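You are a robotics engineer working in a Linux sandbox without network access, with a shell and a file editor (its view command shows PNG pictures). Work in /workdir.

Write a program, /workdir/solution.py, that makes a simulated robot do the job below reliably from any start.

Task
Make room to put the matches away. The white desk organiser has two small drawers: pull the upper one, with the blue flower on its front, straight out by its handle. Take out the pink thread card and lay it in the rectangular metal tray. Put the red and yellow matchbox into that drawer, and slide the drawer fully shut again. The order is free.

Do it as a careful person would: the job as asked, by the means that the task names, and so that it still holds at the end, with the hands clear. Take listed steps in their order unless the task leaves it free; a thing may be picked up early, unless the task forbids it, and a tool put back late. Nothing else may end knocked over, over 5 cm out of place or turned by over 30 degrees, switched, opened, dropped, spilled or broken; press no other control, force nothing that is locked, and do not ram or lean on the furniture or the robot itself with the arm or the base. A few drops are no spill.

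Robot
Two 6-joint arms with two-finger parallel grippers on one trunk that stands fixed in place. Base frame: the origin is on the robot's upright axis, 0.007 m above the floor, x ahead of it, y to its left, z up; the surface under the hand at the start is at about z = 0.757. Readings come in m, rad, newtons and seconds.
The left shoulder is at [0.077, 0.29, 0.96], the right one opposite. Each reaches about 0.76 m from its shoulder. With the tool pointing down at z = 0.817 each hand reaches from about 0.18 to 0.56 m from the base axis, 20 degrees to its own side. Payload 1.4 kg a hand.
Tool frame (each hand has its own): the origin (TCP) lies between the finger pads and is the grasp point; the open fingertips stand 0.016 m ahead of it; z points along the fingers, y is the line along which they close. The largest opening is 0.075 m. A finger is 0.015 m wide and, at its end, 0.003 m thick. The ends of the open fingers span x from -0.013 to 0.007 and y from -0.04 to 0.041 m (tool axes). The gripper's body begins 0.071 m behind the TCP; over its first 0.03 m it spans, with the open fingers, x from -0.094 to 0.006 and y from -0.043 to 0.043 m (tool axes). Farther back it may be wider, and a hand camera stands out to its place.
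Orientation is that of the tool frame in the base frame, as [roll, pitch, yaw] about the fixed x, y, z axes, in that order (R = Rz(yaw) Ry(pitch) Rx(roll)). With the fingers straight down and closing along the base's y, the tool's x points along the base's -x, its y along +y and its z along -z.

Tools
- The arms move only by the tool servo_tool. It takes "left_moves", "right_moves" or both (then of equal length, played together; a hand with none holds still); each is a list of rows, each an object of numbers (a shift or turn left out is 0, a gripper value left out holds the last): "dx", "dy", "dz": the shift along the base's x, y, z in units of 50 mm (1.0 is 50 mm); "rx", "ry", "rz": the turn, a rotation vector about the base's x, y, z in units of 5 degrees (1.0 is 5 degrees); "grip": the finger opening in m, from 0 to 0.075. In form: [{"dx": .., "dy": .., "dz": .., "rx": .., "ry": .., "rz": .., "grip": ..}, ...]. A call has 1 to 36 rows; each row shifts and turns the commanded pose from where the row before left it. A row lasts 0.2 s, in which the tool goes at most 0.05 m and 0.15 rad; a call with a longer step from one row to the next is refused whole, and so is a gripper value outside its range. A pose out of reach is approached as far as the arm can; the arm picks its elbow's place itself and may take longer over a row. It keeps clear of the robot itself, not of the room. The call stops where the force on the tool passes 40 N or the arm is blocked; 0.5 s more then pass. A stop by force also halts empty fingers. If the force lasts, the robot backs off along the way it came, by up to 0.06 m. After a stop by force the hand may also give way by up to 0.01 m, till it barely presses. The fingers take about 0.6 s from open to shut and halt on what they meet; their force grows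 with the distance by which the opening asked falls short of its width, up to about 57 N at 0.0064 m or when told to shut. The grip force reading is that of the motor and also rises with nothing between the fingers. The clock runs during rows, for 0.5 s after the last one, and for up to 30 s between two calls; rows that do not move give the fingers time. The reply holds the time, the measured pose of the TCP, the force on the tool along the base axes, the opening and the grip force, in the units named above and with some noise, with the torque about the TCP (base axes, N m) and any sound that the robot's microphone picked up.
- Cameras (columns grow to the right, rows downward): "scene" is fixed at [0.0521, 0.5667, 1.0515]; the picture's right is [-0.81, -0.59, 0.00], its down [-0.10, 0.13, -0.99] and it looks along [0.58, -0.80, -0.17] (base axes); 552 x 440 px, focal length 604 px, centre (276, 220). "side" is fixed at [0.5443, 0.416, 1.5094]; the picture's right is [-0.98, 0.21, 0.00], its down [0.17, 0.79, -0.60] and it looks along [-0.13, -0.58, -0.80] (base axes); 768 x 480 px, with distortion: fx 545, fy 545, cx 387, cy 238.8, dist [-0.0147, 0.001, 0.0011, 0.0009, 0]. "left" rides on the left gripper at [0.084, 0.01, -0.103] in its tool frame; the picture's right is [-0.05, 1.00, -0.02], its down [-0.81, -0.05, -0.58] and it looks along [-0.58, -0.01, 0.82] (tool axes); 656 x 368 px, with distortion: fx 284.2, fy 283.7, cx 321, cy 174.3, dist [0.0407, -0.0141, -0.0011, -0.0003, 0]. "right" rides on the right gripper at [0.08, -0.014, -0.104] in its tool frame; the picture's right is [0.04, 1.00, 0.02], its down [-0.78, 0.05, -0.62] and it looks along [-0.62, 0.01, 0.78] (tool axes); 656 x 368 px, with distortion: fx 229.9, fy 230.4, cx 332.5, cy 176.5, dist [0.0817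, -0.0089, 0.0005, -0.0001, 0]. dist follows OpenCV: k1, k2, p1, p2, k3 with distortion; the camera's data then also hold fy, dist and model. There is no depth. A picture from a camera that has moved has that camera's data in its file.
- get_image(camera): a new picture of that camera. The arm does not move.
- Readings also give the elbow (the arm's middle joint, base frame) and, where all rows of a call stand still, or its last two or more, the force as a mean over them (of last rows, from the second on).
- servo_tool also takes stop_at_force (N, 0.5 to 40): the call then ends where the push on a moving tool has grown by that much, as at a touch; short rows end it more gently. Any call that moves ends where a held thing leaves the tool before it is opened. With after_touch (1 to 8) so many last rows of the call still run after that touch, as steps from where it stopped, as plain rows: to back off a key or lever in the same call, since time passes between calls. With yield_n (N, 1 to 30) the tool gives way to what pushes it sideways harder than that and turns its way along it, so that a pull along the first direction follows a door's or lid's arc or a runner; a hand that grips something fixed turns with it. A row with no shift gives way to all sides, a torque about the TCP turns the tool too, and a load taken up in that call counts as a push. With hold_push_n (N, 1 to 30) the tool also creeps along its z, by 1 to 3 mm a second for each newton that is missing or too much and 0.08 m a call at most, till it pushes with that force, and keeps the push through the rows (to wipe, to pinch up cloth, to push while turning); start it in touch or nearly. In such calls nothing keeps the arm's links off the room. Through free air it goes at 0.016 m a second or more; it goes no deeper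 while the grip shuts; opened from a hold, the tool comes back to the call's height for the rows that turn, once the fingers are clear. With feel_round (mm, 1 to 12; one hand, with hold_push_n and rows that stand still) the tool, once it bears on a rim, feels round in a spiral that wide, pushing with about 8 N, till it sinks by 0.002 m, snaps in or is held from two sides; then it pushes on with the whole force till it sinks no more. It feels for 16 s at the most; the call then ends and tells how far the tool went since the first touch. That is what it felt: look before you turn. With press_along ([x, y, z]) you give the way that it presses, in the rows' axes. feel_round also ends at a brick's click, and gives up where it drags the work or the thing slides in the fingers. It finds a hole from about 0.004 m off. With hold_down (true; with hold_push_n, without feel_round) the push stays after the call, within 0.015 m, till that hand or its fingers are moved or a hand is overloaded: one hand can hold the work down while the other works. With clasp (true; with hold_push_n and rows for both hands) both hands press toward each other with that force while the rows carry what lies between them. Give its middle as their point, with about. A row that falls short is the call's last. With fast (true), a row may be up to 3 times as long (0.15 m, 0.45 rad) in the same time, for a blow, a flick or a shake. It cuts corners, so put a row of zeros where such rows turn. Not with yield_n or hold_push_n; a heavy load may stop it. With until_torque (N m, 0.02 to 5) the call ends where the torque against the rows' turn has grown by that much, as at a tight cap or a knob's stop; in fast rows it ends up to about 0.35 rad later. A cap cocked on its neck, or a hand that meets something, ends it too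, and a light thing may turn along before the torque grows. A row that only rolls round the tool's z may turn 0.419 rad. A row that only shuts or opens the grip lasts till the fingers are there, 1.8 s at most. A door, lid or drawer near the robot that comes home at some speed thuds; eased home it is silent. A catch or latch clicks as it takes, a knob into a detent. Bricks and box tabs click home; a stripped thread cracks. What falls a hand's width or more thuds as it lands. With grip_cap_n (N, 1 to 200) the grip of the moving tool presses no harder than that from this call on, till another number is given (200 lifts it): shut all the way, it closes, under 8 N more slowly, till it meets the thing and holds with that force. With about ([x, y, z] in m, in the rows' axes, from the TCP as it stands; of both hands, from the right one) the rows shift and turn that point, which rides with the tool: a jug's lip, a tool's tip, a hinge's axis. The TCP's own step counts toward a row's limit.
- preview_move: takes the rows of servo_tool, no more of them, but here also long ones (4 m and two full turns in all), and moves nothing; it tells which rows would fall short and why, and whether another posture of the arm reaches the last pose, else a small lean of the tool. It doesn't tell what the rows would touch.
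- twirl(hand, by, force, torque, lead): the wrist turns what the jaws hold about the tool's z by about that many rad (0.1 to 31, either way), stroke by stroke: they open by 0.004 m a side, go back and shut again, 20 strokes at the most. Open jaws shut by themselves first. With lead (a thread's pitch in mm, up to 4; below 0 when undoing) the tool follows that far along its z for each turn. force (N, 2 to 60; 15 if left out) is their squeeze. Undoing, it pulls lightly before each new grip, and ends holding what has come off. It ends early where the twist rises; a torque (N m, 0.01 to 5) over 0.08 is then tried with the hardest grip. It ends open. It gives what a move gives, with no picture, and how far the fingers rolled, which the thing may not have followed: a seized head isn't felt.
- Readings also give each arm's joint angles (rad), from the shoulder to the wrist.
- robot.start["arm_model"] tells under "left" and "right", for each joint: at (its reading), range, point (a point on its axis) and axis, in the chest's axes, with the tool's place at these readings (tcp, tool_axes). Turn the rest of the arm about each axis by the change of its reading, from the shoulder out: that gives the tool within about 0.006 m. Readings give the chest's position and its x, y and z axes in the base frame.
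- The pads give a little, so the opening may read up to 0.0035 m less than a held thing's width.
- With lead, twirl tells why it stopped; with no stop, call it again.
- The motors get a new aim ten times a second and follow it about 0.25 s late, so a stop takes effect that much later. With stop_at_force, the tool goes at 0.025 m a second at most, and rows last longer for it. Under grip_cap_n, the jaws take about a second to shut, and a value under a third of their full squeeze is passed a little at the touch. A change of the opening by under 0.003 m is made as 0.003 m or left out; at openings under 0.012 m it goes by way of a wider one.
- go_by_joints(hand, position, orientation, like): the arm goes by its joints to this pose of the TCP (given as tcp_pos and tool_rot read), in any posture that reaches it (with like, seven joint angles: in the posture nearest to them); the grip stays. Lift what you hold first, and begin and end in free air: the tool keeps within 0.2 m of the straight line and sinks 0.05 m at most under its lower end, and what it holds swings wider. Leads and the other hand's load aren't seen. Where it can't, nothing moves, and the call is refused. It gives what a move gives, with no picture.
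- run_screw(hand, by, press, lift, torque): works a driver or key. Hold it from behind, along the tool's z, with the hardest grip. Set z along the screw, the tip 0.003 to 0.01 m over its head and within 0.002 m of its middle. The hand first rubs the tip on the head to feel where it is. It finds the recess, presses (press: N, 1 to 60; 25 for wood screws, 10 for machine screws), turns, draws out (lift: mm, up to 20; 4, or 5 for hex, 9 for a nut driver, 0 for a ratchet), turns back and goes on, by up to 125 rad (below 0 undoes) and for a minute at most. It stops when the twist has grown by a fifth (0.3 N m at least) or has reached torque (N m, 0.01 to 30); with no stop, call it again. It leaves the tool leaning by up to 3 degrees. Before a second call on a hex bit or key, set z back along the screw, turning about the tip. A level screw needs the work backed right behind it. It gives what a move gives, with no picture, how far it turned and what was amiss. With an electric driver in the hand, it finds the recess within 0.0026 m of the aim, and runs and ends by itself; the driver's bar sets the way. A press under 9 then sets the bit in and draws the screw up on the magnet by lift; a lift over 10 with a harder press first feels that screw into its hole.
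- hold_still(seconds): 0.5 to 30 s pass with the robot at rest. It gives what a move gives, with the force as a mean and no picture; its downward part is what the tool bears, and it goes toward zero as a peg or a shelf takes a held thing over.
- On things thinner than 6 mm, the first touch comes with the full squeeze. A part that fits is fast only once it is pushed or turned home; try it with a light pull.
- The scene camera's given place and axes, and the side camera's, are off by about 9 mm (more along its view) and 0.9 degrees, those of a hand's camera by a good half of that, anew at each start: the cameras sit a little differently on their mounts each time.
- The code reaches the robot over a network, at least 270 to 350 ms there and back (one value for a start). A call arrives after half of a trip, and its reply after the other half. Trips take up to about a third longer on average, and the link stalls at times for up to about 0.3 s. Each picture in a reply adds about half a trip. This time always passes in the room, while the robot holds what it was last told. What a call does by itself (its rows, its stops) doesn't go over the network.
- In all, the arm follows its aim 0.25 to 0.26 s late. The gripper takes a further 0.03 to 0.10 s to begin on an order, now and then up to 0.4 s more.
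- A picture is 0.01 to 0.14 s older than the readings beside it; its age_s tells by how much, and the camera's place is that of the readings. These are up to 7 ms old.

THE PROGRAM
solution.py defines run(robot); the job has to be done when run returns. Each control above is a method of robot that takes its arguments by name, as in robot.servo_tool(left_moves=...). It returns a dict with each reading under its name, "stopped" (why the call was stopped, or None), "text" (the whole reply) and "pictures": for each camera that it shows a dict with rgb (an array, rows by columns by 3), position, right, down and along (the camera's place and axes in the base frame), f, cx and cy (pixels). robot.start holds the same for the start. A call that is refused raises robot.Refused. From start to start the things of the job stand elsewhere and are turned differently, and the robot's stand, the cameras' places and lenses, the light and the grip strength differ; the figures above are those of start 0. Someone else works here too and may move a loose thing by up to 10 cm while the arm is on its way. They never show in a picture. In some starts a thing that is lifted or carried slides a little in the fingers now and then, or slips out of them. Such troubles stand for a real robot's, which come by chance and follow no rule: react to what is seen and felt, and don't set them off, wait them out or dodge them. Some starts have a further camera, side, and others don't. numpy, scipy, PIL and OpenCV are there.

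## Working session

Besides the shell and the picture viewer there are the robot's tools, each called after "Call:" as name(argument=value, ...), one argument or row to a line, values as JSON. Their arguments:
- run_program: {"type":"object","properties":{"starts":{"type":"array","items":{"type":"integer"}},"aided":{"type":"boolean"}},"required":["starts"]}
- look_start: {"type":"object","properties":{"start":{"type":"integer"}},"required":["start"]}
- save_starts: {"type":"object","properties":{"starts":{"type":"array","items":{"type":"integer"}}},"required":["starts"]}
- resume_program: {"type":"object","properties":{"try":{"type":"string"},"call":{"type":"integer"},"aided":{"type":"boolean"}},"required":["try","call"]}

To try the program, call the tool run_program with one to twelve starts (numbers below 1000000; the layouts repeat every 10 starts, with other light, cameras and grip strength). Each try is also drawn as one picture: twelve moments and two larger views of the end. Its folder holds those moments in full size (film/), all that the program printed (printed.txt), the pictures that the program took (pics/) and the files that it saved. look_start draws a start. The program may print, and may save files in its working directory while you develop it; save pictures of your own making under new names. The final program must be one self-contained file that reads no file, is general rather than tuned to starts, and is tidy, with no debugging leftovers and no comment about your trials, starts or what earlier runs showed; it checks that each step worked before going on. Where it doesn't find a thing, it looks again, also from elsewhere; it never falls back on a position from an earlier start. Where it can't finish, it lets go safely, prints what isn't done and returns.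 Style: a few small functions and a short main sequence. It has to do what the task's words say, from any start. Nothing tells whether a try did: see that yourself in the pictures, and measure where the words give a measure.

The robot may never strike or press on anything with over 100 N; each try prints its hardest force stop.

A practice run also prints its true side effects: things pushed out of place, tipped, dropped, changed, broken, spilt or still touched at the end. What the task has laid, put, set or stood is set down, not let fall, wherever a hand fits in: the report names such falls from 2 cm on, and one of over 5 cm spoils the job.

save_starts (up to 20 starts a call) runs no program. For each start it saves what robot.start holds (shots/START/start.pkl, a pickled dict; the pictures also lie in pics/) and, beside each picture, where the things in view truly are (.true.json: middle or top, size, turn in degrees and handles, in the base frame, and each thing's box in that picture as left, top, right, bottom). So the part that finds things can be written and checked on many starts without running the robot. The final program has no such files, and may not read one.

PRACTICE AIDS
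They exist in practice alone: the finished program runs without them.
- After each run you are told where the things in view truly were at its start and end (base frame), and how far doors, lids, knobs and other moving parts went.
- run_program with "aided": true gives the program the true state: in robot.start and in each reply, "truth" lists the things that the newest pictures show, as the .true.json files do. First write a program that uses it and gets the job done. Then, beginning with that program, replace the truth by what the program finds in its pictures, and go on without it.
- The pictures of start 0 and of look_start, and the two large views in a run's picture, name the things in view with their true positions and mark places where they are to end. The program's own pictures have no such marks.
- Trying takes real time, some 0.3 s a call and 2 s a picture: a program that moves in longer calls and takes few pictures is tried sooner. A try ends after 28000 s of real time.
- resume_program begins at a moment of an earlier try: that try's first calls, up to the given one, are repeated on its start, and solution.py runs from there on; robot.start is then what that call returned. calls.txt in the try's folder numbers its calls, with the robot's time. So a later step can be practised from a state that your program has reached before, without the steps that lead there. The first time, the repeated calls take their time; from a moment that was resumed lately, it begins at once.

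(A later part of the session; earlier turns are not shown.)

```bash
cd /workdir && ls && wc -l src/* && cat src/a_core.py
```

```text
brief.sh
devlib.py
e1.py
e2.py
fit1.pkl
fit1.py
kin.py
lay.pkl
m1.py
m2.py
m3.py
m4.py
m5.py
m6.py
m7.py
mk.sh
mont.py
off.py
old
pics
res.py
runs
shots
solution.py
src
start0
t1.py
t10.py
t11.py
t12.py
t13.py
t14.py
t15.py
t16.py
t17.py
t2.py
t3.py
t4.py
t5.py
t6.py
t7.py
t8.py
t9.py
v
vis.py
x1.py
  439 src/a_core.py
  109 src/b_things.py
  363 src/c_job.py
   69 src/z_dev.py
  980 total
"""Swap the thread card in the organiser's upper drawer for the matchbox.

The left hand works the drawer and carries the things; the right one holds the loose organiser down
while the drawer slides. Each arm is guided by its own camera, calibrated on the organiser's edges.
Lengths are in metres and angles in degrees. Poses are 4 x 4 matrices in the organiser's frame:
its origin is at the foot of the drawers' front, x points into it, y to the left and z up.
"""
from collections import namedtuple
from itertools import product

import cv2
import numpy as np
from numpy.linalg import inv, norm
from scipy import ndimage
from scipy.optimize import least_squares
from scipy.spatial.transform import Rotation

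FINGERTIPS = np.array([[0.0055, -0.0395, 0.015], [0.0055, 0.0395, 0.015]])  # tool frame, fully open
FINGER = np.array([((5.5, 0, 15), (7, 0, -66)), ((5.5, 3, 15), (6, 11, -23)), ((6, 11, -23), (7, 29, -62)),
                   ((-7, 3, 15), (-92, 6, -62)), ((7, 29, -66), (-92, 20, -64))]) / 1000  # its edges, when shut
WIDE_OPEN = 0.075
ROUGH_TABLE_HEIGHT = 0.76


class Failure(Exception):
    """A step of the job could not be done."""


class Covered(Failure):
    """A thing can't be seen or got at where it lies."""


class OutOfReach(Failure):
    """A place is too far for this arm."""


# ---------------------------------------------------------------- geometry

def frame(position=(0, 0, 0), rotvec=(0, 0, 0)):
    pose = np.eye(4)
    pose[:3, :3] = cv2.Rodrigues(np.array(rotvec, float))[0]
    pose[:3, 3] = position
    return pose


def upright(position, yaw):
    return frame(position, (0, 0, np.radians(yaw)))


def hand_pose(position, yaw, tilt, roll=0):
    """Fingers tilted from straight down toward the heading yaw, then rolled about themselves."""
    return upright(position, yaw) @ frame(rotvec=(0, np.radians(180 - tilt), 0)) @ upright((0, 0, 0), roll)


def raised(pose, height):
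    return frame((0, 0, height)) @ pose


def apply(pose, points):
    return np.asarray(points, float) @ pose[:3, :3].T + pose[:3, 3]


def between(a, b):
    """The shift and the rotation vector (base axes) that lead from pose a to pose b."""
    return np.r_[b[:3, 3] - a[:3, 3], Rotation.from_matrix(b[:3, :3] @ a[:3, :3].T).as_rotvec()]


def displaced(pose, step):
    moved = frame(rotvec=step[3:]) @ pose
    moved[:3, 3] = pose[:3, 3] + step[:3]
    return moved


def in_steps(way, speed):
    """A shift and turn, cut into the equal steps that rows of 0.2 s make at that speed."""
    count = int(max(norm(way[:3]) / (0.2 * speed), norm(way[3:]) / 0.12)) + 1
    return [way / count] * count


def as_row(step):
    return dict(zip(("dx", "dy", "dz", "rx", "ry", "rz"), np.r_[step[:3] / 0.05, np.degrees(step[3:]) / 5].tolist()))


def heading(vector):
    return np.degrees(np.arctan2(vector[1], vector[0]))


def fingers(grip):
    """Points on the edges of either finger at that opening, in the tool frame."""
    points = np.linspace(FINGER[:, 0], FINGER[:, 1], 24).reshape(-1, 3) + [0, grip / 2, 0]
    return [points, points * [1, -1, 1]]


def edges(*lines, spacing=0.005):
    """Points along line segments given in millimetres, each with its direction (n x 2 x 3)."""
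    points = []
    for a, b in np.array(lines, float) / 1000:
        count = max(3, int(norm(b - a) / spacing))
        points += [(a + (k + 0.5) / count * (b - a), (b - a) / norm(b - a)) for k in range(count)]
    return np.array(points)


# ---------------------------------------------------------------- the arm

class Desk:
    """What has been seen: how the organiser has slid, how far its drawer stands out, where things lie."""

    def __init__(self):
        self.slid, self.opening, self.boxes = np.eye(4), 0.0, {}


class Arm:
    """One arm. Its poses count from the organiser and allow for the joints' offsets."""
    JOINTS = [0, 1, 3, 4, 5, 6]
    STIFFNESS = np.array([80, 80, 80, 14, 14, 14])  # N m / rad
    MOST_GIVE = 0.19  # a tool much farther than this from its aim counts as blocked

    def __init__(self, robot, side, desk):
        self.robot, self.side, self.desk, self.reading = robot, side, desk, robot.start
        model, chest = robot.start["arm_model"][side], robot.start["chest position"]
        self.home, self.limits, self.axes, points = (
            np.array(model[key], float)[self.JOINTS] for key in ("at", "range", "axis", "point"))
        self.points = points + chest
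        self.home_tool = frame(np.add(model["tcp"], chest),
                               Rotation.from_matrix(np.transpose(model["tool_axes"])).as_rotvec())
        self.offsets = np.zeros(6)
        self.mount_error = np.eye(4)
        self.anchor = frame((0, 0, ROUGH_TABLE_HEIGHT))  # where this arm first sees the organiser (base frame)
        self.aim, self.grip = self.read_pose(), WIDE_OPEN

    @property
    def origin(self):
        return self.anchor @ self.desk.slid

    def read(self, name):
        return np.array(self.reading[f"{self.side}_{name}"], float)

    def read_pose(self):
        return frame(self.read("tcp_pos"), Rotation.from_euler("xyz", self.read("tool_rot")).as_rotvec())

    def joints(self):
        return self.read("joint angles")[self.JOINTS]

    def forward(self, joints):
        pose = np.eye(4)
        for point, axis, turn in zip(self.points, self.axes, joints - self.home):
            pose = pose @ frame(point, axis * turn) @ frame(-point)
        return pose @ self.home_tool

    def corrected(self, read_pose, joints):
        return inv(self.origin) @ read_pose @ inv(self.forward(joints)) @ self.forward(joints + self.offsets)

    def pose(self):
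        return self.corrected(self.read_pose(), self.joints())

    def solve(self, pose, margin=0.0):
        """The joint readings that bring the tool nearest to pose, and by how much they miss it."""
        low, high = self.limits[:, 0] + margin, self.limits[:, 1] - margin
        pose = self.origin @ pose
        fit = least_squares(lambda q: between(self.forward(q + self.offsets), pose) * [1, 1, 1, 0.2, 0.2, 0.2],
                            np.clip(self.joints(), low + 1e-3, high - 1e-3), bounds=(low, high), xtol=1e-4)
        return fit.x, norm(fit.fun)

    def reaches(self, *poses):
        return all(self.solve(pose, margin=0.06)[1] < 0.0005 for pose in poses)

    def legs(self, poses):
        """The shifts and turns that lead the commanded pose through these poses."""
        aims = [self.aim]
        for pose in poses:
            joints = self.solve(pose)[0]
            aims.append(self.origin @ pose @ inv(self.forward(joints + self.offsets)) @ self.forward(joints))
        return [between(a, b) for a, b in zip(aims, aims[1:])]

    def can_go(self, *poses):
        preview = self.robot.preview_move(**{f"{self.side}_moves": [as_row(leg) for leg in self.legs(poses)]})
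        return "fall short" not in preview["text"]

    def send(self, steps, grip=None, **options):
        """Shift the commanded pose row by row; tell whether all rows were played."""
        rows = [as_row(step) for step in steps]
        if grip is not None:
            self.grip = rows[0]["grip"] = float(np.clip(grip, 0, WIDE_OPEN))
        for first in range(0, len(rows), 36):
            self.reading = self.robot.servo_tool(**{f"{self.side}_moves": rows[first:first + 36]}, **options)
            if self.reading["stopped"] or "out of reach" in self.reading["text"]:
                self.aim = self.read_pose()
                return False
        for step in steps:
            self.aim = displaced(self.aim, step)
        return True

    def move(self, *poses, speed=0.15, **options):
        """Go through the poses along straight lines."""
        return self.send([step for leg in self.legs(poses) for step in in_steps(leg, speed)], **options)

    def left_to_go(self, pose):
        return between(self.origin @ self.pose(), self.origin @ pose)

    def ease(self, *poses, speed=0.04, most_lag=0.016):
        """Creep through the poses by what is left to go, which works off the lag of the joints."""
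        return all(self.send(in_steps(self.left_to_go(pose), speed)) and norm(self.left_to_go(pose)[:3]) < most_lag
                   for pose in poses)

    def press_down(self, force):
        """Bear on what the tool touches, by aiming as far past it as the soft joints will give."""
        joints = self.joints()
        here = self.forward(joints)
        levers = np.array([between(here, self.forward(joints + step))[2] for step in 1e-4 * np.eye(6)]) / 1e-4
        way = between(self.aim, self.forward(joints - force * levers / self.STIFFNESS))
        return self.send([way * min(1, self.MOST_GIVE / norm(way[:3])) / 12] * 12)

    def set_grip(self, grip, **options):
        self.send([np.zeros(6)] * 2, grip, **options)

    def holding(self):
        return self.grip == 0 and self.read("grip_width") > 0.008 and self.read("grip_force") > 2.5

    def bearing(self, point):
        return heading(point - apply(inv(self.origin), self.points[0]))

    def look(self):
        return View(self, self.robot.get_image(camera=self.side)["pictures"][self.side])


# ---------------------------------------------------------------- pictures

class View:
    """A picture from the hand's camera, with the arm's readings at that moment."""

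    def __init__(self, arm, picture):
        self.arm, self.read_pose, self.joints = arm, arm.read_pose(), arm.joints()
        self.grip = arm.read("grip_width")
        self.rgb = cv2.GaussianBlur(np.asarray(picture["rgb"], np.float32), (0, 0), 0.7)
        self.lens = np.array([[picture["f"], 0, picture["cx"]],
                              [0, picture.get("fy", picture["f"]), picture["cy"]], [0, 0, 1]])
        self.distortion = np.array(picture.get("dist", np.zeros(5)), float)
        axes = Rotation.from_matrix(np.transpose([picture["right"], picture["down"], picture["along"]]))
        self.mount = inv(self.read_pose) @ frame(picture["position"], axes.as_rotvec())
        self.place_camera()

    def place_camera(self):
        self.tool = self.arm.corrected(self.read_pose, self.joints)
        self.camera = self.tool @ self.mount @ self.arm.mount_error

    def project(self, pose, points):
        """The pixels at which points, given in the frame pose, appear."""
        x, y, z = np.moveaxis(apply(inv(self.camera) @ pose, points), -1, 0)
        x, y = np.clip(x / np.maximum(z, 1e-3), -2, 2), np.clip(y / np.maximum(z, 1e-3), -1.5, 1.5)
        k1, k2, p1, p2, k3 = self.distortion
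        r = x * x + y * y
        gain = 1 + r * (k1 + r * (k2 + r * k3))
        bent = np.stack([x * gain + 2 * p1 * x * y + p2 * (r + 2 * x * x),
                         y * gain + p1 * (r + 2 * y * y) + 2 * p2 * x * y], -1)
        return bent * np.diag(self.lens)[:2] + self.lens[:2, 2]

    def on_level(self, pixels, height):
        """Where the rays through these pixels meet the level plane at that height (n x 3)."""
        flat = cv2.undistortPoints(np.array(pixels, float).reshape(-1, 1, 2), self.lens, self.distortion)[:, 0]
        rays = np.c_[flat, np.ones(len(flat))] @ self.camera[:3, :3].T
        return self.camera[:3, 3] + rays * (height - self.camera[2, 3]) / np.minimum(rays[:, 2:], -1e-3)

    def unhidden(self):
        """The pixels that show the room: not the fingers, the gripper or the picture's margin."""
        mask = np.pad(np.ones(np.subtract(self.rgb.shape[:2], 2), np.uint8), 1)
        gripper = list(product((0.008, -0.03), (-0.07, 0.07), (-0.064, -0.11)))
        for corners in (*fingers(self.grip), gripper):
            cv2.fillConvexPoly(mask, cv2.convexHull(self.project(self.tool, corners).astype(np.int32)), 0)
        return cv2.erode(mask, np.ones((7, 7), np.uint8)) > 0

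    def tints(self):
        """Redness, blueness and brightness (all logarithmic), each less that of the pink table."""
        red, green, blue = np.moveaxis(np.log(self.rgb + 4), -1, 0)
        tints = np.array([red - green, blue - green, red])
        table = (abs(tints[0] - 0.42) < 0.25) & (abs(tints[1] - 0.1) < 0.25) & (red > np.log(80))
        return tints - np.median(tints[:, table], axis=1)[:, None, None]

    def blue_patches(self):
        """How much bluer each pixel is than its surroundings."""
        red, green, blue = np.moveaxis(np.log(cv2.GaussianBlur(self.rgb, (0, 0), 0.7) + 8), -1, 0)
        bluer = cv2.morphologyEx(blue - red, cv2.MORPH_TOPHAT, np.ones((61, 61), np.uint8))
        return bluer * (blue - green > np.median(blue - green) + 0.08) * (blue > np.log(60))

    def thin_lines(self):
        """How much each pixel is part of a thin dark line, and of a thin bright one."""
        grey, window = self.rgb.mean(2), np.ones((7, 7), np.uint8)
        closed, opened = (cv2.morphologyEx(grey, op, window) for op in (cv2.MORPH_CLOSE, cv2.MORPH_OPEN))
        return (closed - grey) / (closed + 20), (grey - opened) / (grey + 20)


def sample(image, pixels):
    return ndimage.map_coordinates(image, [pixels[..., 1], pixels[..., 0]], order=1)


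def blobs(mask, least):
    """The connected patches of a mask that have at least that many pixels, largest first."""
    count, labels, stats, _ = cv2.connectedComponentsWithStats(mask.astype(np.uint8))
    return [labels == k for k in sorted(range(1, count), key=lambda k: -stats[k, 4]) if stats[k, 4] >= least]


def match_edges(view, pose, model, strength, reach):
    """For each point of the model's edges, the strongest line within reach pixels across it."""
    points = model[:, 0]
    pixels = view.project(pose, points)
    along = view.project(pose, points + 1e-3 * model[:, 1]) - pixels
    across = along[:, ::-1] * [1, -1] / (norm(along, axis=1, keepdims=True) + 1e-9)
    shifts = np.arange(-reach, reach + 0.01, 0.25)
    profile = ndimage.gaussian_filter1d(sample(strength, pixels[:, None] + shifts[:, None] * across[:, None]), 3)
    peak = (profile * np.exp(-0.15 * (shifts / reach) ** 2)).argmax(1)
    found = (profile.max(1) > 1) & (peak > 0) & (peak < len(shifts) - 1)
    return points[found], (pixels + shifts[peak, None] * across)[found], across[found]


def edge_errors(view, pose, matches):
    points, pixels, across = matches
    return ((view.project(pose, points) - pixels) * across).sum(1)


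def fit_edges(view, pose, layers, reaches, firmness=(20, 20, 20, 5, 5, 5)):
    """Move the pose till the edges of each (model, strength) layer lie on the picture's lines."""
    for reach in reaches:
        matches = [np.vstack(part) for part in zip(*(match_edges(view, pose, *layer, reach) for layer in layers))]
        fit = least_squares(lambda x: np.r_[edge_errors(view, pose @ frame(x[:3], x[3:]), matches), x * firmness],
                            np.zeros(6), loss="cauchy", f_scale=reach / 5, x_scale=[0.01] * 3 + [0.05] * 3)
        pose = pose @ frame(fit.x[:3], fit.x[3:])
    share = (abs(edge_errors(view, pose, matches)) < 0.7).sum() / sum(len(model) for model, _ in layers)
    return share, pose, matches


def find_fingertips(views):
    """The pixels of both fingertips: the ends of what stays dark in all the views."""
    brightest, tips = np.max([view.rgb.max(2) for view in views], 0), []
    ahead, aside = np.mgrid[-40:40:0.25, -40:40:0.25]
    for tip in FINGERTIPS:
        end, root = views[0].project(views[0].tool, [tip, tip - [0.01, 0, 0.026]])
        way = (end - root) / norm(end - root)
        pixels = end + ahead[..., None] * way + aside[..., None] * way[::-1] * [1, -1]
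        patch = sample(brightest, pixels)
        dark, light = np.percentile(patch, [3, 70])
        labels = ndimage.label(patch < dark + 0.4 * (light - dark))[0]
        finger = labels == np.bincount(labels[0], minlength=2)[1:].argmax() + 1
        tips.append(pixels[finger & (ahead > ahead[finger].max() - 1.5)].mean(0))
    return np.array(tips)


# ---------------------------------------------------------------- the organiser

GAPS = edges(((0, 61.5, 4), (0, 61.5, 85)), ((0, -61.5, 4), (0, -61.5, 85)),
             *(((0, 60, z), (0, -60, z)) for z in (2.5, 43.3, 86)))
RIMS = edges(((0.6, 62, 117.7), (0.6, -62, 117.7)), ((1.5, -68, 40.6), (1.5, -228, 40.6)),
             ((60, -80, 61.8), (60, -226, 61.8)), ((3.4, -232, 43.7), (116, -232, 82.2)),
             *(((5, y, 118), (115, y, 118)) for y in (-63.7, 63.7)),
             *(((6, y, 39.4), (50, y, 39.4)) for y in (-112.2, -164.6)), spacing=0.008)
FLOWER = np.array([0, 0.0095, 0.063])
HANDLE_HEIGHT, DRAWER_FLOOR, DRAWER_WIDTH, DRAWER_TRAVEL = 0.082, 0.0515, 0.116, 0.085


def blue_spots(view):
    mask = cv2.morphologyEx(np.uint8(view.blue_patches() > 0.3), cv2.MORPH_CLOSE, np.ones((5, 5), np.uint8))
    return [np.argwhere(blob).mean(0)[::-1] for blob in blobs(mask, 25)[:12]]


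def spot_organiser(view, expected=None):
    """Fit the organiser's edges round each blue spot; give the best (pose, matches), or None."""
    dark, bright = view.thin_lines()
    layers = [(GAPS, dark / 0.08), (RIMS, bright / 0.05)]
    blurred = [(model, cv2.GaussianBlur(np.minimum(strength, 3), (0, 0), 1.5)) for model, strength in layers]
    eye, best = view.camera[:3, 3], (0.55, None, None)
    for spot in blue_spots(view):
        ray = view.on_level(spot, FLOWER[2])[0] - eye
        yaws, scales = (-20, -10, 0, 10, 20), np.geomspace(0.72, 1.4, 28)
        if expected is not None:
            toward = apply(expected, FLOWER) - eye
            ray *= norm(toward) / norm(ray)
            yaws, scales = [heading(expected[:, 0])], np.geomspace(0.88, 1.14, 14)
            if norm(ray - toward) > 0.25 * norm(toward):
                continue
        guesses = [frame(eye + scale * ray, np.radians(roll) * ray / norm(ray)) @ upright((0, 0, 0), yaw)
                   @ frame(-FLOWER) for scale, yaw, roll in product(scales, yaws, range(-8, 9, 2))]
        guesses.sort(key=lambda pose: -sum(sample(strength, view.project(pose, model[:, 0])).sum()
                                           for model, strength in blurred))
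        for guess in guesses[:4]:
            fit = fit_edges(view, guess, layers, (5, 4, 3, 2, 2))
            if fit[0] > best[0] and fit[1][2, 2] > 0.975 and abs(fit[1][2, 3]) < 0.07:
                best = fit
    return best if best[1] is not None else None


def calibrate(arm, sightings, tips, organiser):
    """Find the joint offsets, camera mount and upright organiser that explain all sightings."""
    spread = np.r_[[0.004] * 3, [0.04] * 3, [0.006] * 3, [0.008] * 3]

    def errors(x):
        arm.offsets, arm.mount_error = x[:6], frame(x[6:9], x[9:12])
        parts = [0.5 * x[:12] / spread]
        for view, matches in sightings:
            view.place_camera()
            parts.append(0.3 * edge_errors(view, upright(x[12:15], x[15]), matches))
        return np.concatenate(parts + [(view.project(view.tool, FINGERTIPS) - tips).ravel()])

    start = np.r_[np.zeros(12), organiser[:3, 3], heading(organiser[:, 0])]
    x = least_squares(errors, start, loss="soft_l1", x_scale=np.r_[spread, 0.01, 0.01, 0.01, 1]).x
    errors(x)
    return upright(x[12:15], x[15])


def track_organiser(view):
    """Where the organiser stands if it has slid a little, judged by its rims alone; or None."""
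    bright = view.thin_lines()[1] / 0.05 * view.unhidden()
    blurred = cv2.GaussianBlur(np.minimum(bright, 3), (0, 0), 1.5)
    shifts = np.arange(-0.021, 0.022, 0.003)
    guess = max((upright((x, y, 0), yaw) for x, y, yaw in product(shifts, shifts, np.arange(-7.5, 8, 1.5))),
                key=lambda pose: sample(blurred, view.project(pose, RIMS[:, 0])).sum())
    share, pose, _ = fit_edges(view, guess, [(RIMS, bright)], (4, 3, 2, 2), (20, 20, 1000, 300, 300, 5))
    return pose if share > 0.5 else None


def drawer_opening(view, organiser):
    """How far the upper drawer stands out, by the lower edge of its flower; or None."""
    openings, angles = np.arange(-0.006, DRAWER_TRAVEL + 0.008, 0.0005), np.radians(np.arange(185, 360, 5))
    centres = FLOWER - openings[:, None, None] * [1, 0, 0]
    spokes = np.c_[0 * angles, np.cos(angles), np.sin(angles)]
    blue = view.blue_patches()
    inner, outer = (sum(sample(blue, view.project(organiser, centres + radius * spokes)).mean(1) for radius in radii)
                    for radii in ((0.007, 0.0085, 0.010), (0.0115, 0.013, 0.0145)))
    return openings[(inner - outer).argmax()] if (inner - outer).max() > 0.45 else None


def follow_organiser(view):
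    """Bring its place and its drawer's opening up to date; tell whether the view shows both."""
    desk, pose = view.arm.desk, track_organiser(view)
    if pose is None:
        return False
    opening = drawer_opening(view, pose)
    desk.slid = desk.slid @ upright((*pose[:2, 3], 0), heading(pose[:, 0]))
    if opening is not None:
        desk.opening = np.clip(opening, 0, DRAWER_TRAVEL)
    view.place_camera()
    return opening is not None
```

```bash
cd /workdir && cat src/b_things.py
```

```text
# ---------------------------------------------------------------- the loose things

Thing = namedtuple("Thing", "name size masks")
Box = namedtuple("Box", "foot yaw size")


def card_masks(red, blue, light):
    return {"whole": (red > 0.2) & (red < 1) & (blue > -0.08) & (blue < 0.15 + 0.7 * red)}


def matchbox_masks(red, blue, light):
    """Its yellow top alone, and the whole box with its dark brown sides."""
    return {"top": blue < -0.85, "whole": (blue < -0.45) | ((blue < -0.17) & (light < -0.8) & (red > -0.3))}


CARD = Thing("thread card", (0.030, 0.045, 0.012), card_masks)
MATCHBOX = Thing("matchbox", (0.050, 0.035, 0.020), matchbox_masks)
TRAY = Thing("tray", (0.190, 0.130, 0.016), None)
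TRAY_FLOOR = 0.004


def in_drawer(point):
    return point[2] >= DRAWER_FLOOR


def drawer_mouth(view):
    """The pixels that look into the open drawer."""
    corners = view.project(np.eye(4), list(product((-0.077, 0), (-0.057, 0.057), (0.086,))))
    return cv2.fillConvexPoly(np.zeros(view.rgb.shape[:2], np.uint8), cv2.convexHull(np.int32(corners)), 1) > 0


def outlines(mask, visible):
    """The hull of each solid patch, and which of its corners are its own and not where it is cut off."""
    mask = cv2.morphologyEx(cv2.medianBlur(np.uint8(mask & visible), 3), cv2.MORPH_CLOSE, np.ones((5, 5)))
    inner = ndimage.binary_erosion(visible, iterations=3)
    for blob in blobs(mask, 80)[:15]:
        hull = cv2.convexHull(cv2.findNonZero(np.uint8(blob)))[:, 0]
        yield hull, inner[hull[:, 1], hull[:, 0]]


def fit_box(view, hull, own, size, floor, part):
    """Stand a box on that floor so that it (or just its top) fills the hull; give misfit and box."""
    yaws, angles, rounding = np.arange(0, 180, 2), np.radians(np.arange(0, 360, 4)), 0.006
    ways = np.c_[np.cos(angles), np.sin(angles)]
    levels = [floor + size[2]] + [floor] * (part == "whole")
    reaches = np.array([view.on_level(hull, level)[:, :2] @ ways.T for level in levels])
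    shown = own[reaches[0].argmax(0)]
    if shown.mean() < (0.4 if floor else 0.7):
        return np.inf, None
    ways, turns = ways[shown], angles[shown] - np.radians(yaws)[:, None]
    widths = (size[0] - rounding) * abs(np.cos(turns)) + (size[1] - rounding) * abs(np.sin(turns)) + rounding
    middles = reaches.max(1).min(0)[shown] - widths / 2
    centres = middles @ np.linalg.pinv(ways).T
    errors = middles - centres @ ways.T
    misfits = (errors.std(1) + 0.4 * abs(errors.mean(1))) / shown.mean() ** 2
    best = misfits.argmin()
    return misfits[best], Box(np.r_[centres[best], floor], yaws[best], size)


def spot_small_thing(view, thing):
    """The patch that best has the thing's colours and shape, on the table or in the drawer; or None."""
    unhidden, mouth = view.unhidden(), drawer_mouth(view)
    least, best = 0.0025, None
    for part, mask in thing.masks(*view.tints()).items():
        for floor, visible in ((0, unhidden & ~mouth), (DRAWER_FLOOR, unhidden & mouth)):
            for (hull, own), side in product(outlines(mask, visible), range(3 if part == "whole" else 1)):
                misfit, box = fit_box(view, hull, own, np.roll(thing.size, side), floor, part)
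                misfit = misfit * (0.4 if floor else 1) + 0.0007 * bool(side)
                if misfit < least and -0.45 < box.foot[0] < (0.02 if floor else 0):
                    least, best = misfit, box
    view.least = least
    return best


def spot_tray(view):
    """Match a grey rectangle in a pink surround against the table as seen from above; or None."""
    redness, unhidden, cell = view.tints()[0], view.unhidden(), 0.004
    x, y = np.mgrid[-0.5:0.03:cell, -0.65:0.15:cell]
    pixels = view.project(np.eye(4), np.stack([x, y, np.full_like(x, TRAY.size[2])], -1))
    grey, pink = (sample(np.float32(unhidden & (abs(redness - tint) < 0.17)), pixels) for tint in (-0.4, 0))
    most, best = 0.52, None
    for yaw in range(0, 180, 4):
        offsets = np.moveaxis(np.mgrid[-34:35, -34:35], 0, -1) * cell @ upright((0, 0, 0), yaw)[:2, :2]
        outside = (abs(offsets) - np.divide(TRAY.size[:2], 2)).max(-1)
        inner, ring = (cv2.filter2D(image, -1, part / part.sum(), borderType=cv2.BORDER_CONSTANT) for image, part in
                       ((grey - 2 * pink, outside < 0), (pink - grey, abs(outside - 0.014) < 0.008)))
        score = np.minimum(inner, ring + 0.2)
        peak = np.unravel_index(score.argmax(), score.shape)
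        if score[peak] > most:
            most, best = score[peak], Box(np.array([x[peak], y[peak], TRAY_FLOOR]), yaw, TRAY.size)
    return best


def spot(view, thing):
    return spot_tray(view) if thing is TRAY else spot_small_thing(view, thing)


def beyond_rim(box, points):
    """How far each point lies outside the box's outline; less than 0 within it."""
    return (abs(apply(inv(upright(box.foot, box.yaw)), points)) - np.divide(box.size, 2))[:, :2].max(1)


def lies_in(box, place):
    """Whether the box lies flat on the floor of that place, within its rim."""
    corners = apply(upright(box.foot, box.yaw), np.array(list(product((-0.5, 0.5), (-0.5, 0.5), (0,)))) * box.size)
    return (in_drawer(box.foot) == in_drawer(place.foot) and box.size[2] == min(box.size)
            and beyond_rim(place, corners).max() < 0.003)
```

```bash
cd /workdir && cat src/c_job.py; cat src/z_dev.py; cat mk.sh brief.sh
```

```text
# ---------------------------------------------------------------- getting about

TIP = frame((-0.0055, 0, -0.015))  # the tool's origin as seen from between the fingertips
LOAD = np.array([(-0.024, y, 0.021) for y in (-0.02, 0, 0.02)])  # the far edge of a held thing (tool frame)
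DRAWER_VIEW = hand_pose((-0.085, 0, 0.195), 0, 29)
LANE = -0.17  # up to this x a hand passes the open drawer at any height
SEARCH_PLACES = [(-0.2, -0.06, 0), (-0.18, -0.25, 0), (-0.04, 0, DRAWER_FLOOR), (-0.1, -0.12, 0), (-0.28, 0.02, 0),
                 (-0.28, -0.16, 0), (-0.12, 0.04, 0), (-0.2, -0.38, 0)]


def is_clear(arm, pose, grip):
    """Whether the hand at this pose has room to shut, and keeps off the organiser and what is round it."""
    front, tray = -1000 * arm.desk.opening, arm.desk.boxes.get(TRAY)
    obstacles = np.array([((0, -65, 86), (120, 65, 118)), ((0, -330, 0), (120, 65, 46)),  # organiser
                          ((-2, -50, 118), (120, 42, 220)), ((-15, 68, 0), (200, 400, 330)),  # snow globe, rack
                          ((front - 12, -60, 46), (front + 2, 60, 85)), ((front, -60, 44), (0, 60, 47)),  # drawer
                          ((front, -60, 46), (120, -58, 85)), ((front, 58, 46), (120, 60, 85))]) / 1000
    sweep = np.linspace(*(FINGERTIPS * [1, grip / WIDE_OPEN, 1]), 16)
    points = apply(pose, np.vstack([*fingers(grip), sweep] + [LOAD] * bool(arm.holding())))
    if tray is not None and np.any((abs(beyond_rim(tray, points)) < 0.006) & (points[:, 2] < tray.size[2])):
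        return False
    return not any(np.all((points > low - 0.002) & (points < high + 0.002), 1).any() for low, high in obstacles)


def route(arm, pose):
    """The way to the pose along the free lane in front of the organiser."""
    return [frame((min(0, LANE - end[0, 3]), 0, 0)) @ end for end in (arm.pose(), pose)] + [pose]


def travel(arm, pose, **options):
    return arm.move(*route(arm, pose), **options)


def park(arm):
    pose = inv(arm.origin) @ hand_pose((0.24, 0.38 if arm.side == "left" else -0.45, 1.0), 0, 0)
    arm.move(raised(arm.pose(), max(0, 0.13 - arm.pose()[2, 3])), pose)


def look_at(arm, place):
    """A picture of the place from as steeply above as the arm reaches."""
    for tilt in (15, 20, 25, 30, 35, 45):
        pose = hand_pose(place, arm.bearing(place), tilt) @ frame((0.015, 0, -0.15))
        if is_clear(arm, pose, WIDE_OPEN) and arm.reaches(pose):
            break
    travel(arm, DRAWER_VIEW if in_drawer(place) else pose)
    view = arm.look()
    if in_drawer(place):
        follow_organiser(view)
    return view


def find(arm, thing):
    """Look for the thing where it last was, then all round; measure it in a picture aimed at it."""
    boxes = arm.desk.boxes
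    for place in ([boxes[thing].foot] if thing in boxes else []) + SEARCH_PLACES:
        for _ in range(3):
            box = spot(look_at(arm, place), thing)
            if box is None:
                break
            if norm(box.foot - place) < 0.04 or (in_drawer(place) and in_drawer(box.foot)):
                boxes[thing] = box
                return box
            place = box.foot
    raise Covered(f"the {thing.name} is not to be seen")


# ---------------------------------------------------------------- finding the organiser

def survey(arm):
    """Look for the organiser from afar and anchor the arm roughly there."""
    for position, yaw in (((0.40, 0.17, 0.18), 0), ((0.40, 0.05, 0.18), -15), ((0.40, 0.30, 0.18), 5),
                          ((0.44, 0.12, 0.16), 0), ((0.33, 0.20, 0.18), 0)):
        arm.move(hand_pose(position, yaw, 35), grip=WIDE_OPEN)
        fit = spot_organiser(arm.look())
        if fit:
            arm.anchor = arm.anchor @ upright(fit[1][:3, 3], heading(fit[1][:, 0]))
            return
    raise Failure("the organiser is not to be seen")


def study(arm, needed, viewpoints):
    """Calibrate the arm on so many good pictures of the organiser, and anchor it there."""
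    views, sightings = [arm.look()], []
    for viewpoint in viewpoints:
        arm.move(hand_pose(*viewpoint), grip=WIDE_OPEN)
        views.append(arm.look())
        fit = spot_organiser(views[-1], expected=np.eye(4))
        if fit:
            good = abs(edge_errors(views[-1], fit[1], fit[2])) < 1
            sightings.append((views[-1], [part[good] for part in fit[2]]))
        if len(sightings) == needed:
            arm.anchor = arm.anchor @ calibrate(arm, sightings, find_fingertips(views), fit[1])
            return
    raise Failure(f"the {arm.side} camera does not show the organiser clearly")


def get_bearings(left, right):
    park(right)
    survey(left)
    study(left, 4, [((-0.11, 0, 0.16), 0, 35), ((-0.11, 0.01, 0.115), -5, 38), ((-0.11, 0, 0.14), 0, 55, 45),
                    ((-0.10, -0.01, 0.115), 5, 70, 90), ((-0.11, -0.03, 0.14), 8, 65, 70),
                    ((-0.10, -0.02, 0.15), 0, 45, 25), ((-0.12, -0.02, 0.14), 0, 38)])
    left.move(hand_pose((-0.12, 0.12, 0.16), 10, 55, 45))
    right.anchor = left.anchor
    study(right, 3, [((-0.13, -0.20, 0.18), 35, 35), ((-0.08, -0.16, 0.16), 30, 42),
                     ((-0.08, -0.16, 0.17), 42, 42, 30), ((-0.10, -0.17, 0.15), 38, 42, 15),
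                     ((-0.11, -0.18, 0.15), 35, 40), ((-0.12, -0.15, 0.17), 25, 38)])
    park(right)


# ---------------------------------------------------------------- the drawer

HOLD = hand_pose((0.068, -0.17, 0.057), 38, 62, 90) @ TIP  # fingers across a partition of the low half
STANDBY = frame((-0.16, -0.08, 0.11)) @ HOLD
HALF_TURNED = hand_pose((-0.14, 0, 0.16), 10, 55, 45)


def inspect_drawer(arm):
    """How far the drawer stands out."""
    for position in ((-0.11, 0, 0.16), (-0.13, -0.04, 0.17), (-0.13, 0.02, 0.14)):
        travel(arm, hand_pose(position, 0, 35), grip=WIDE_OPEN)
        if follow_organiser(arm.look()):
            return arm.desk.opening
    raise Failure("the drawer is not to be seen")


def drawer_inside(arm):
    opening = arm.desk.opening
    return Box(np.array([-opening / 2 - 0.001, 0, DRAWER_FLOOR]), 0, (opening, DRAWER_WIDTH, 0.033))


def front_pose(arm):
    """The fingertips level at the foot of the drawers' front, one above the other."""
    for yaw, tilt in ((20, 80), (28, 80), (28, 74), (28, 68)):
        pose = hand_pose((0, -0.015, 0), yaw, tilt, 90) @ TIP
        if arm.reaches(*(frame((x, 0, HANDLE_HEIGHT)) @ pose for x in (0, -DRAWER_TRAVEL - 0.03))):
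            return pose
    raise Failure("the drawer is out of reach")


def pull(arm, front, opening):
    """Pinch the handle and draw the drawer out to its stop."""
    def at(x):
        return frame((x, 0, HANDLE_HEIGHT)) @ front

    away = at(-DRAWER_TRAVEL - 0.03)
    arm.move(HALF_TURNED, raised(away, 0.02), at(-opening - 0.03), grip=0.024)
    if arm.ease(at(-opening - 0.018), at(-opening - 0.004)):
        arm.set_grip(0, grip_cap_n=35)
        pinched, way = arm.pose(), opening - DRAWER_TRAVEL - 0.001
        if 0.0015 < arm.read("grip_width") < 0.008:
            arm.ease(*(frame((share * way, 0, 0)) @ pinched for share in (0.3, 0.8, 1)), most_lag=0.04)
        arm.set_grip(0.03)
    arm.move(away, raised(away, 0.02), HALF_TURNED, speed=0.1)


def push(arm, front, opening):
    """Ease the drawer home with the shut fingers on its front, under the handle."""
    def at(x):
        return frame((x, 0, FLOWER[2])) @ front

    away = at(-DRAWER_TRAVEL - 0.03)
    arm.move(HALF_TURNED, raised(away, 0.02), at(-opening - 0.03), grip=0)
    if arm.ease(at(-opening - 0.016), at(-0.6 * opening - 0.01), at(-0.01), most_lag=0.04):
        arm.ease(at(0.003), speed=0.008)
    arm.move(away, raised(away, 0.02), HALF_TURNED, speed=0.1)


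def slide_drawer(left, right, slide, is_there):
    """Pull or push the drawer, with the organiser held down, till it is seen to be there."""
    openings = [inspect_drawer(left)]
    while not is_there(openings[-1]):
        if len(openings) > 4 or (len(openings) > 2 and abs(openings[-1] - openings[-2]) < 0.003 < openings[-1]):
            raise Failure(f"the drawer stays {openings[-1]:.3f} m open")
        front = front_pose(left)
        right.move(STANDBY, frame((-0.06, -0.04, 0.06)) @ HOLD, raised(HOLD, 0.025), grip=0)
        if right.ease(raised(HOLD, 0.012), HOLD) and right.press_down(20):
            slide(left, front, openings[-1])
        right.move(HOLD, raised(HOLD, 0.03), speed=0.07)
        right.move(frame((-0.06, -0.04, 0.06)) @ HOLD, STANDBY)
        openings.append(inspect_drawer(left))
    park(right)


def open_drawer(left, right):
    slide_drawer(left, right, pull, lambda opening: opening > DRAWER_TRAVEL - 0.006)


def shut_drawer(left, right):
    slide_drawer(left, right, push, lambda opening: opening < 0.0012)


# ---------------------------------------------------------------- picking and placing

def approaches(arm, foot, yaw, grip, roll=0):
    """Clear ways within reach, each a list of poses, that bring the fingertips down to the foot point."""
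    heights = (0.056 if in_drawer(foot) else 0.045, 0.028, 0.012, 0)
    for tilt, slant in product((36, 40, 30, 22, 14), (0, 0.4, 0.8)):
        way = [upright(foot, yaw) @ hand_pose((0.002 - slant * height, 0, 0.002 + height), 0, tilt, roll) @ TIP
               for height in heights]
        if (all(is_clear(arm, pose, grip) for pose in way) and arm.reaches(way[0], way[-1])
                and arm.can_go(*route(arm, way[0]), way[-1], frame((-0.008, 0, 0)) @ way[-1])):
            yield way


def grasps(arm, box):
    """Ways to take the box, each with its width and a finger opening; the squarest and roomiest first."""
    bearing = 0 if in_drawer(box.foot) else arm.bearing(box.foot)
    sides = sorted((((box.yaw + 90 * k - bearing + 90) % 180 - 90, box.size[1 - k]) for k in (0, 1)),
                   key=lambda side: abs(side[0]) - 1000 * side[1])
    for skew, (turn, width), spare in product((0, -8, 8, -16, 16), sides, (0.025, 0.016)):
        if abs(turn + skew) < 65:
            for way in approaches(arm, box.foot, bearing + turn + skew, width + spare):
                yield way, width, width + spare


def drags(arm, box):
    """Ways to set the shut fingers on the box, each with a shift toward the open."""
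    goal = (drawer_inside(arm) if in_drawer(box.foot) else free_place(arm)).foot
    for off_middle, share, roll in product((-0.003, -0.01, 0.005), (1, 0.7, 0.4), (0, 90, -90)):
        shift = frame(share * (goal - box.foot))
        for way in approaches(arm, box.foot + (off_middle, 0, box.size[2]), 0, 0, roll):
            if is_clear(arm, shift @ way[-1], 0):
                yield way, shift


def drag(arm, box):
    """Draw a thing that the fingers can't get round into the open, with their tips on its top."""
    way, shift = next(drags(arm, box), (None, None))
    if way is None:
        raise Covered("there is no room for the fingers")
    if travel(arm, way[0], grip=0) and arm.ease(*way[1:]) and arm.press_down(3):
        way = [shift @ pose for pose in way]
        for _ in range(2):
            arm.send(in_steps(arm.left_to_go(way[-1]) * [1, 1, 0, 0, 0, 0], 0.02))
    arm.move(*way[::-1], frame((-0.04, 0, 0.04)) @ way[0], speed=0.06)


def pick(arm, thing, box, wary):
    """Take the thing, aiming by a last look from close by. If wary, only if that look shows it."""
    way, width, grip = next(grasps(arm, box), (None, None, None))
    if way is None:
        return drag(arm, box)
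    travel(arm, way[0], grip=grip)
    seen = spot(arm.look(), thing)
    if seen and norm(seen.foot - box.foot) < (0.012 if wary else 0.025):
        way = [frame(seen.foot - box.foot) @ pose for pose in way]
    elif wary or seen:
        return
    if arm.ease(*way[1:]):
        arm.set_grip(0, grip_cap_n=10)
        if abs(arm.read("grip_width") - width) > 0.004:
            arm.set_grip(grip)
    arm.move(*way[-2::-1], speed=0.06)


def lay(arm, place):
    """Set the held thing down as near the middle of the place as the arm reaches."""
    grip = arm.read("grip_width") + 0.014
    room = np.maximum(np.divide(place.size[:2], 2) - 0.042, 0)
    offsets = sorted(product(np.linspace(-room[0], room[0], 7), np.linspace(-room[1], room[1], 3), (0,)), key=norm)
    way = next((way for foot in apply(upright(place.foot, place.yaw), offsets) for way in
                approaches(arm, foot, 0 if in_drawer(foot) else arm.bearing(foot), grip)), None)
    if way is None:
        raise OutOfReach(f"the {arm.side} arm does not reach the place")
    if travel(arm, way[0]):
        if arm.ease(*way[1:]):
            arm.set_grip(grip)
        arm.move(*way[-2::-1], speed=0.06)


def bring(arm, thing, locate_place):
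    """Carry the thing over, again if it is missed or slips, till it is seen to lie in its place."""
    place, tried_at = locate_place(arm), np.inf
    for _ in range(10):
        if not arm.holding():
            arm.set_grip(WIDE_OPEN)
            box = find(arm, thing)
            if lies_in(box, place):
                return
            pick(arm, thing, box, wary=norm(box.foot - tried_at) > 0.005)
            tried_at = box.foot
        if arm.holding():
            place = locate_place(arm)
        if arm.holding():
            lay(arm, place)
            arm.desk.boxes[thing] = place._replace(size=thing.size)
    raise Failure(f"the {thing.name} keeps slipping away")


# ---------------------------------------------------------------- the job

def locate_tray(arm):
    return find(arm, TRAY)


def locate_drawer(arm):
    look_at(arm, drawer_inside(arm).foot)
    return drawer_inside(arm)


def free_place(arm):
    """The spot on the table, well in front of the drawer, that is farthest from the things seen."""
    spots = np.array(list(product((-0.2, -0.23, -0.26), (-0.12, -0.08, -0.04, 0), (0,))))
    room = np.min([beyond_rim(box, spots) for box in arm.desk.boxes.values()], 0)
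    return Box(spots[np.minimum(room, 0.06).argmax()], 0, (0.1, 0.1, 0.02))


def clear_the_way(arm, _=None):
    """Move the matchbox if it lies where the open drawer would keep the hand from it."""
    locate_tray(arm)
    x, y, _ = find(arm, MATCHBOX).foot
    if x > -0.155 and y > -0.13:
        place = free_place(arm)
        bring(arm, MATCHBOX, lambda _: place)


def lay_card_in_tray(left, right):
    try:
        bring(left, CARD, locate_tray)
    except Covered:
        shut_drawer(left, right)
        bring(left, CARD, locate_tray)
    except OutOfReach:
        withdraw(left)
        bring(right, CARD, locate_tray)
        park(right)


def put_matchbox_in_drawer(left, right):
    open_drawer(left, right)
    try:
        bring(left, MATCHBOX, locate_drawer)
    except Covered:
        shut_drawer(left, right)
        clear_the_way(left)
        open_drawer(left, right)
        bring(left, MATCHBOX, locate_drawer)


def withdraw(arm):
    """Set down what the hand still holds, and take it out of the way."""
    if arm.holding():
        lay(arm, free_place(arm))
    park(arm)


def run(robot):
    desk = Desk()
    left, right = Arm(robot, "left", desk), Arm(robot, "right", desk)
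    steps = [get_bearings, clear_the_way, open_drawer, lay_card_in_tray, put_matchbox_in_drawer, shut_drawer,
             lay_card_in_tray]
    try:
        while steps:
            steps[0](left, right)
            steps.pop(0)
        print("done")
    except (Failure, robot.Refused) as trouble:
        print(f"Stopped, as {trouble}. Not done:", ", ".join(step.__name__.replace("_", " ") for step in steps))
    withdraw(left)
    withdraw(right)


# ================= dev harness
import pickle, traceback, sys as _sys
np.set_printoptions(precision=4,suppress=True,linewidth=200)
LOG=[]; TR={}; STATE={}
def say(*a):
    with open('say.txt','a') as f: print(*a,file=f)
def _mm(a,b):
    e=between(a,b); return np.r_[e[:3]*1000,np.degrees(e[3:])].round(1)
def _v(a,k=1000): return '('+' '.join('%.0f'%(x*k) for x in a)+')'
def _where():
    f=_sys._getframe(2); names=[]
    while f and f.f_code.co_name!='run':
        if not f.f_code.co_name.startswith(('_','<')) and f.f_code.co_name not in ('send','look','move','travel'): names.append(f.f_code.co_name)
        f=f.f_back
    return '/'.join(names[::-1][-2:])
class _Rec:
    def __init__(s,robot):
        s.robot=robot; s.start=robot.start; s.Refused=robot.Refused; s.note('start',robot.start)
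    def note(s,tag,r):
        r=dict(r); LOG.append((tag,r))
        for side in ('left','right'):
            a=STATE.get(side)
            if a is not None: r['calib'+side]=(a.offsets.copy(),a.mount_error.copy()); r['origin'+side]=a.origin.copy()
        for t in r.get('truth',[]):
            if 'centre' in t: TR[t['name']]=t
    def __getattr__(s,name):
        def _call(**kw):
            r=getattr(s.robot,name)(**kw); s.note(_where(),r)
            if name=='preview_move' and 'short' in r['text']: say(len(LOG)-1,'PREVIEW',r['text'][:110])
            return r
        return _call
_init,_send,_cal,_run,_spot,_so,_to,_do=Arm.__init__,Arm.send,calibrate,run,spot,spot_organiser,track_organiser,drawer_opening
def _i(s,robot,side,o): _init(s,robot,side,o); STATE[side]=s
def _s(s,steps,*a,**kw):
    ok=_send(s,steps,*a,**kw); p=s.pose(); r=s.reading
    extra=[l for l in r['text'].split('\n') if any(w in l.lower() for w in ('sound','heard','reach','left the','slid'))]
    say(len(LOG)-1,s.side[0].upper(),LOG[-1][0],'t%.0f'%r['clock'],'tip',_v(apply(p,(.0055,0,.015))),'lag',_v(_mm(s.read_pose(),s.aim)[:3],1),'F',_v(s.read('wrist_force'),1),'g%.1f'%(1000*s.read('grip_width')),s.read('grip_force'),'' if ok else '!!',r['stopped'] or '',*extra)
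    return ok
def _c(arm,S,*a):
    O=_cal(arm,S,*a); B=arm.origin@O
    say('CAL O',B[:3,3],round(heading(B[:,0]),1),'dq',np.degrees(arm.offsets).round(1),'mount',_mm(np.eye(4),arm.mount_error),[round(float(edge_errors(v,O,m).std()),2) for v,m in S])
    return O
def _true(name):
    name={'tray':'cooling tray','thread card':'pink thread card'}.get(name,name)
    if name not in TR or 'upper organiser drawer' not in TR: return ''
    d=TR['upper organiser drawer']; a=np.array(d['axis']); yaw=np.degrees(np.arcsin(-a[1]))
    O=upright(np.array(d['handles'][0])-a*(0.006+d['now'])-[0,0,0.082],yaw); t=TR[name]
    return 'true %s %.0f tilt %s'%(_v(apply(inv(O),t['centre'])),(t['yaw']-yaw+(90 if name[0]!='c' else 0))%180,t['tilt'])
def spot(view,thing):
    b=_spot(view,thing); say(len(LOG)-1,'SPOT',thing.name,b and '%s %.0f h%.0f'%(_v(b.foot),b.yaw,b.size[2]*1000),'q%.2f'%(1000*getattr(view,'least',0)),_true(thing.name)); return b
def spot_organiser(*a,**k):
    f=_so(*a,**k); say(len(LOG)-1,'ORG',f and round(f[0],2)); return f
def track_organiser(v):
    p=_to(v); say(len(LOG)-1,'TRACK',None if p is None else _mm(np.eye(4),p)); return p
def drawer_opening(*a):
    o=_do(*a); say(len(LOG)-1,'OPENING',o and round(o*1000,1),TR.get('upper organiser drawer',{}).get('now','')); return o
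_tv=travel
def travel(arm,pose,**k):
    ok=_tv(arm,pose,**k)
    if arm.holding() and _sys._getframe(1).f_code.co_name=='lay' and TR:
        arm.look(); say(len(LOG)-1,'HELD card',_true('thread card'),'box',_true('matchbox'))
    return ok
Arm.__init__,Arm.send,calibrate=_i,_s,_c
def run(robot):
    try: _run(_Rec(robot))
    except Exception: say(traceback.format_exc()); print(traceback.format_exc()[-300:])
    finally: pickle.dump(LOG,open('log.pkl','wb'))
cat src/[a-z]_*.py > solution.py; python3 -c "import ast;ast.parse(open('solution.py').read())"
# short account of the tries of a run
for d in runs/$1_*; do echo "== $d"; grep -h "!!\|heard\|Traceback\|Error\|left the\|slid " $d/say.txt | cut -c1-230; grep -h "SPOT\|TRACK\|OPENING\|press_down\|pick/set_grip" $d/say.txt | python3 -c "
import sys,re
o=''
for l in sys.stdin:
    w=l.split()
    if w[1]=='TRACK': n=re.findall(r'-?\d+\.\d*',l); o+=' T('+(','.join('%.0f'%float(n[i]) for i in (0,1,5)) if n else 'None')+')'
    elif w[1]=='OPENING': o+='o'+w[2]
    elif w[1]=='SPOT':
        if w[2]=='tray': o+=' t'+('?' if 'None' in l else ''); continue
        P=[list(map(int,m.split())) for m in re.findall(r'\(([-\d ]+)\)',l)]
        o+=' '+w[2][0].replace('t','c')+('?' if 'None' in l else '(%d,%d)'%tuple(P[0][:2])+('' if len(P)<2 or max(abs(P[0][0]-P[1][0]),abs(P[0][1]-P[1][1]))<7 else '!%d,%d'%(P[0][0]-P[1][0],P[0][1]-P[1][1])))
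    elif 'drag/press' in l: o+=' DRAG'
    elif 'pick/set' in l: o+=' GRIP'+re.search(r' g([\d.]+)',l)[1]
print(o)"; done
```

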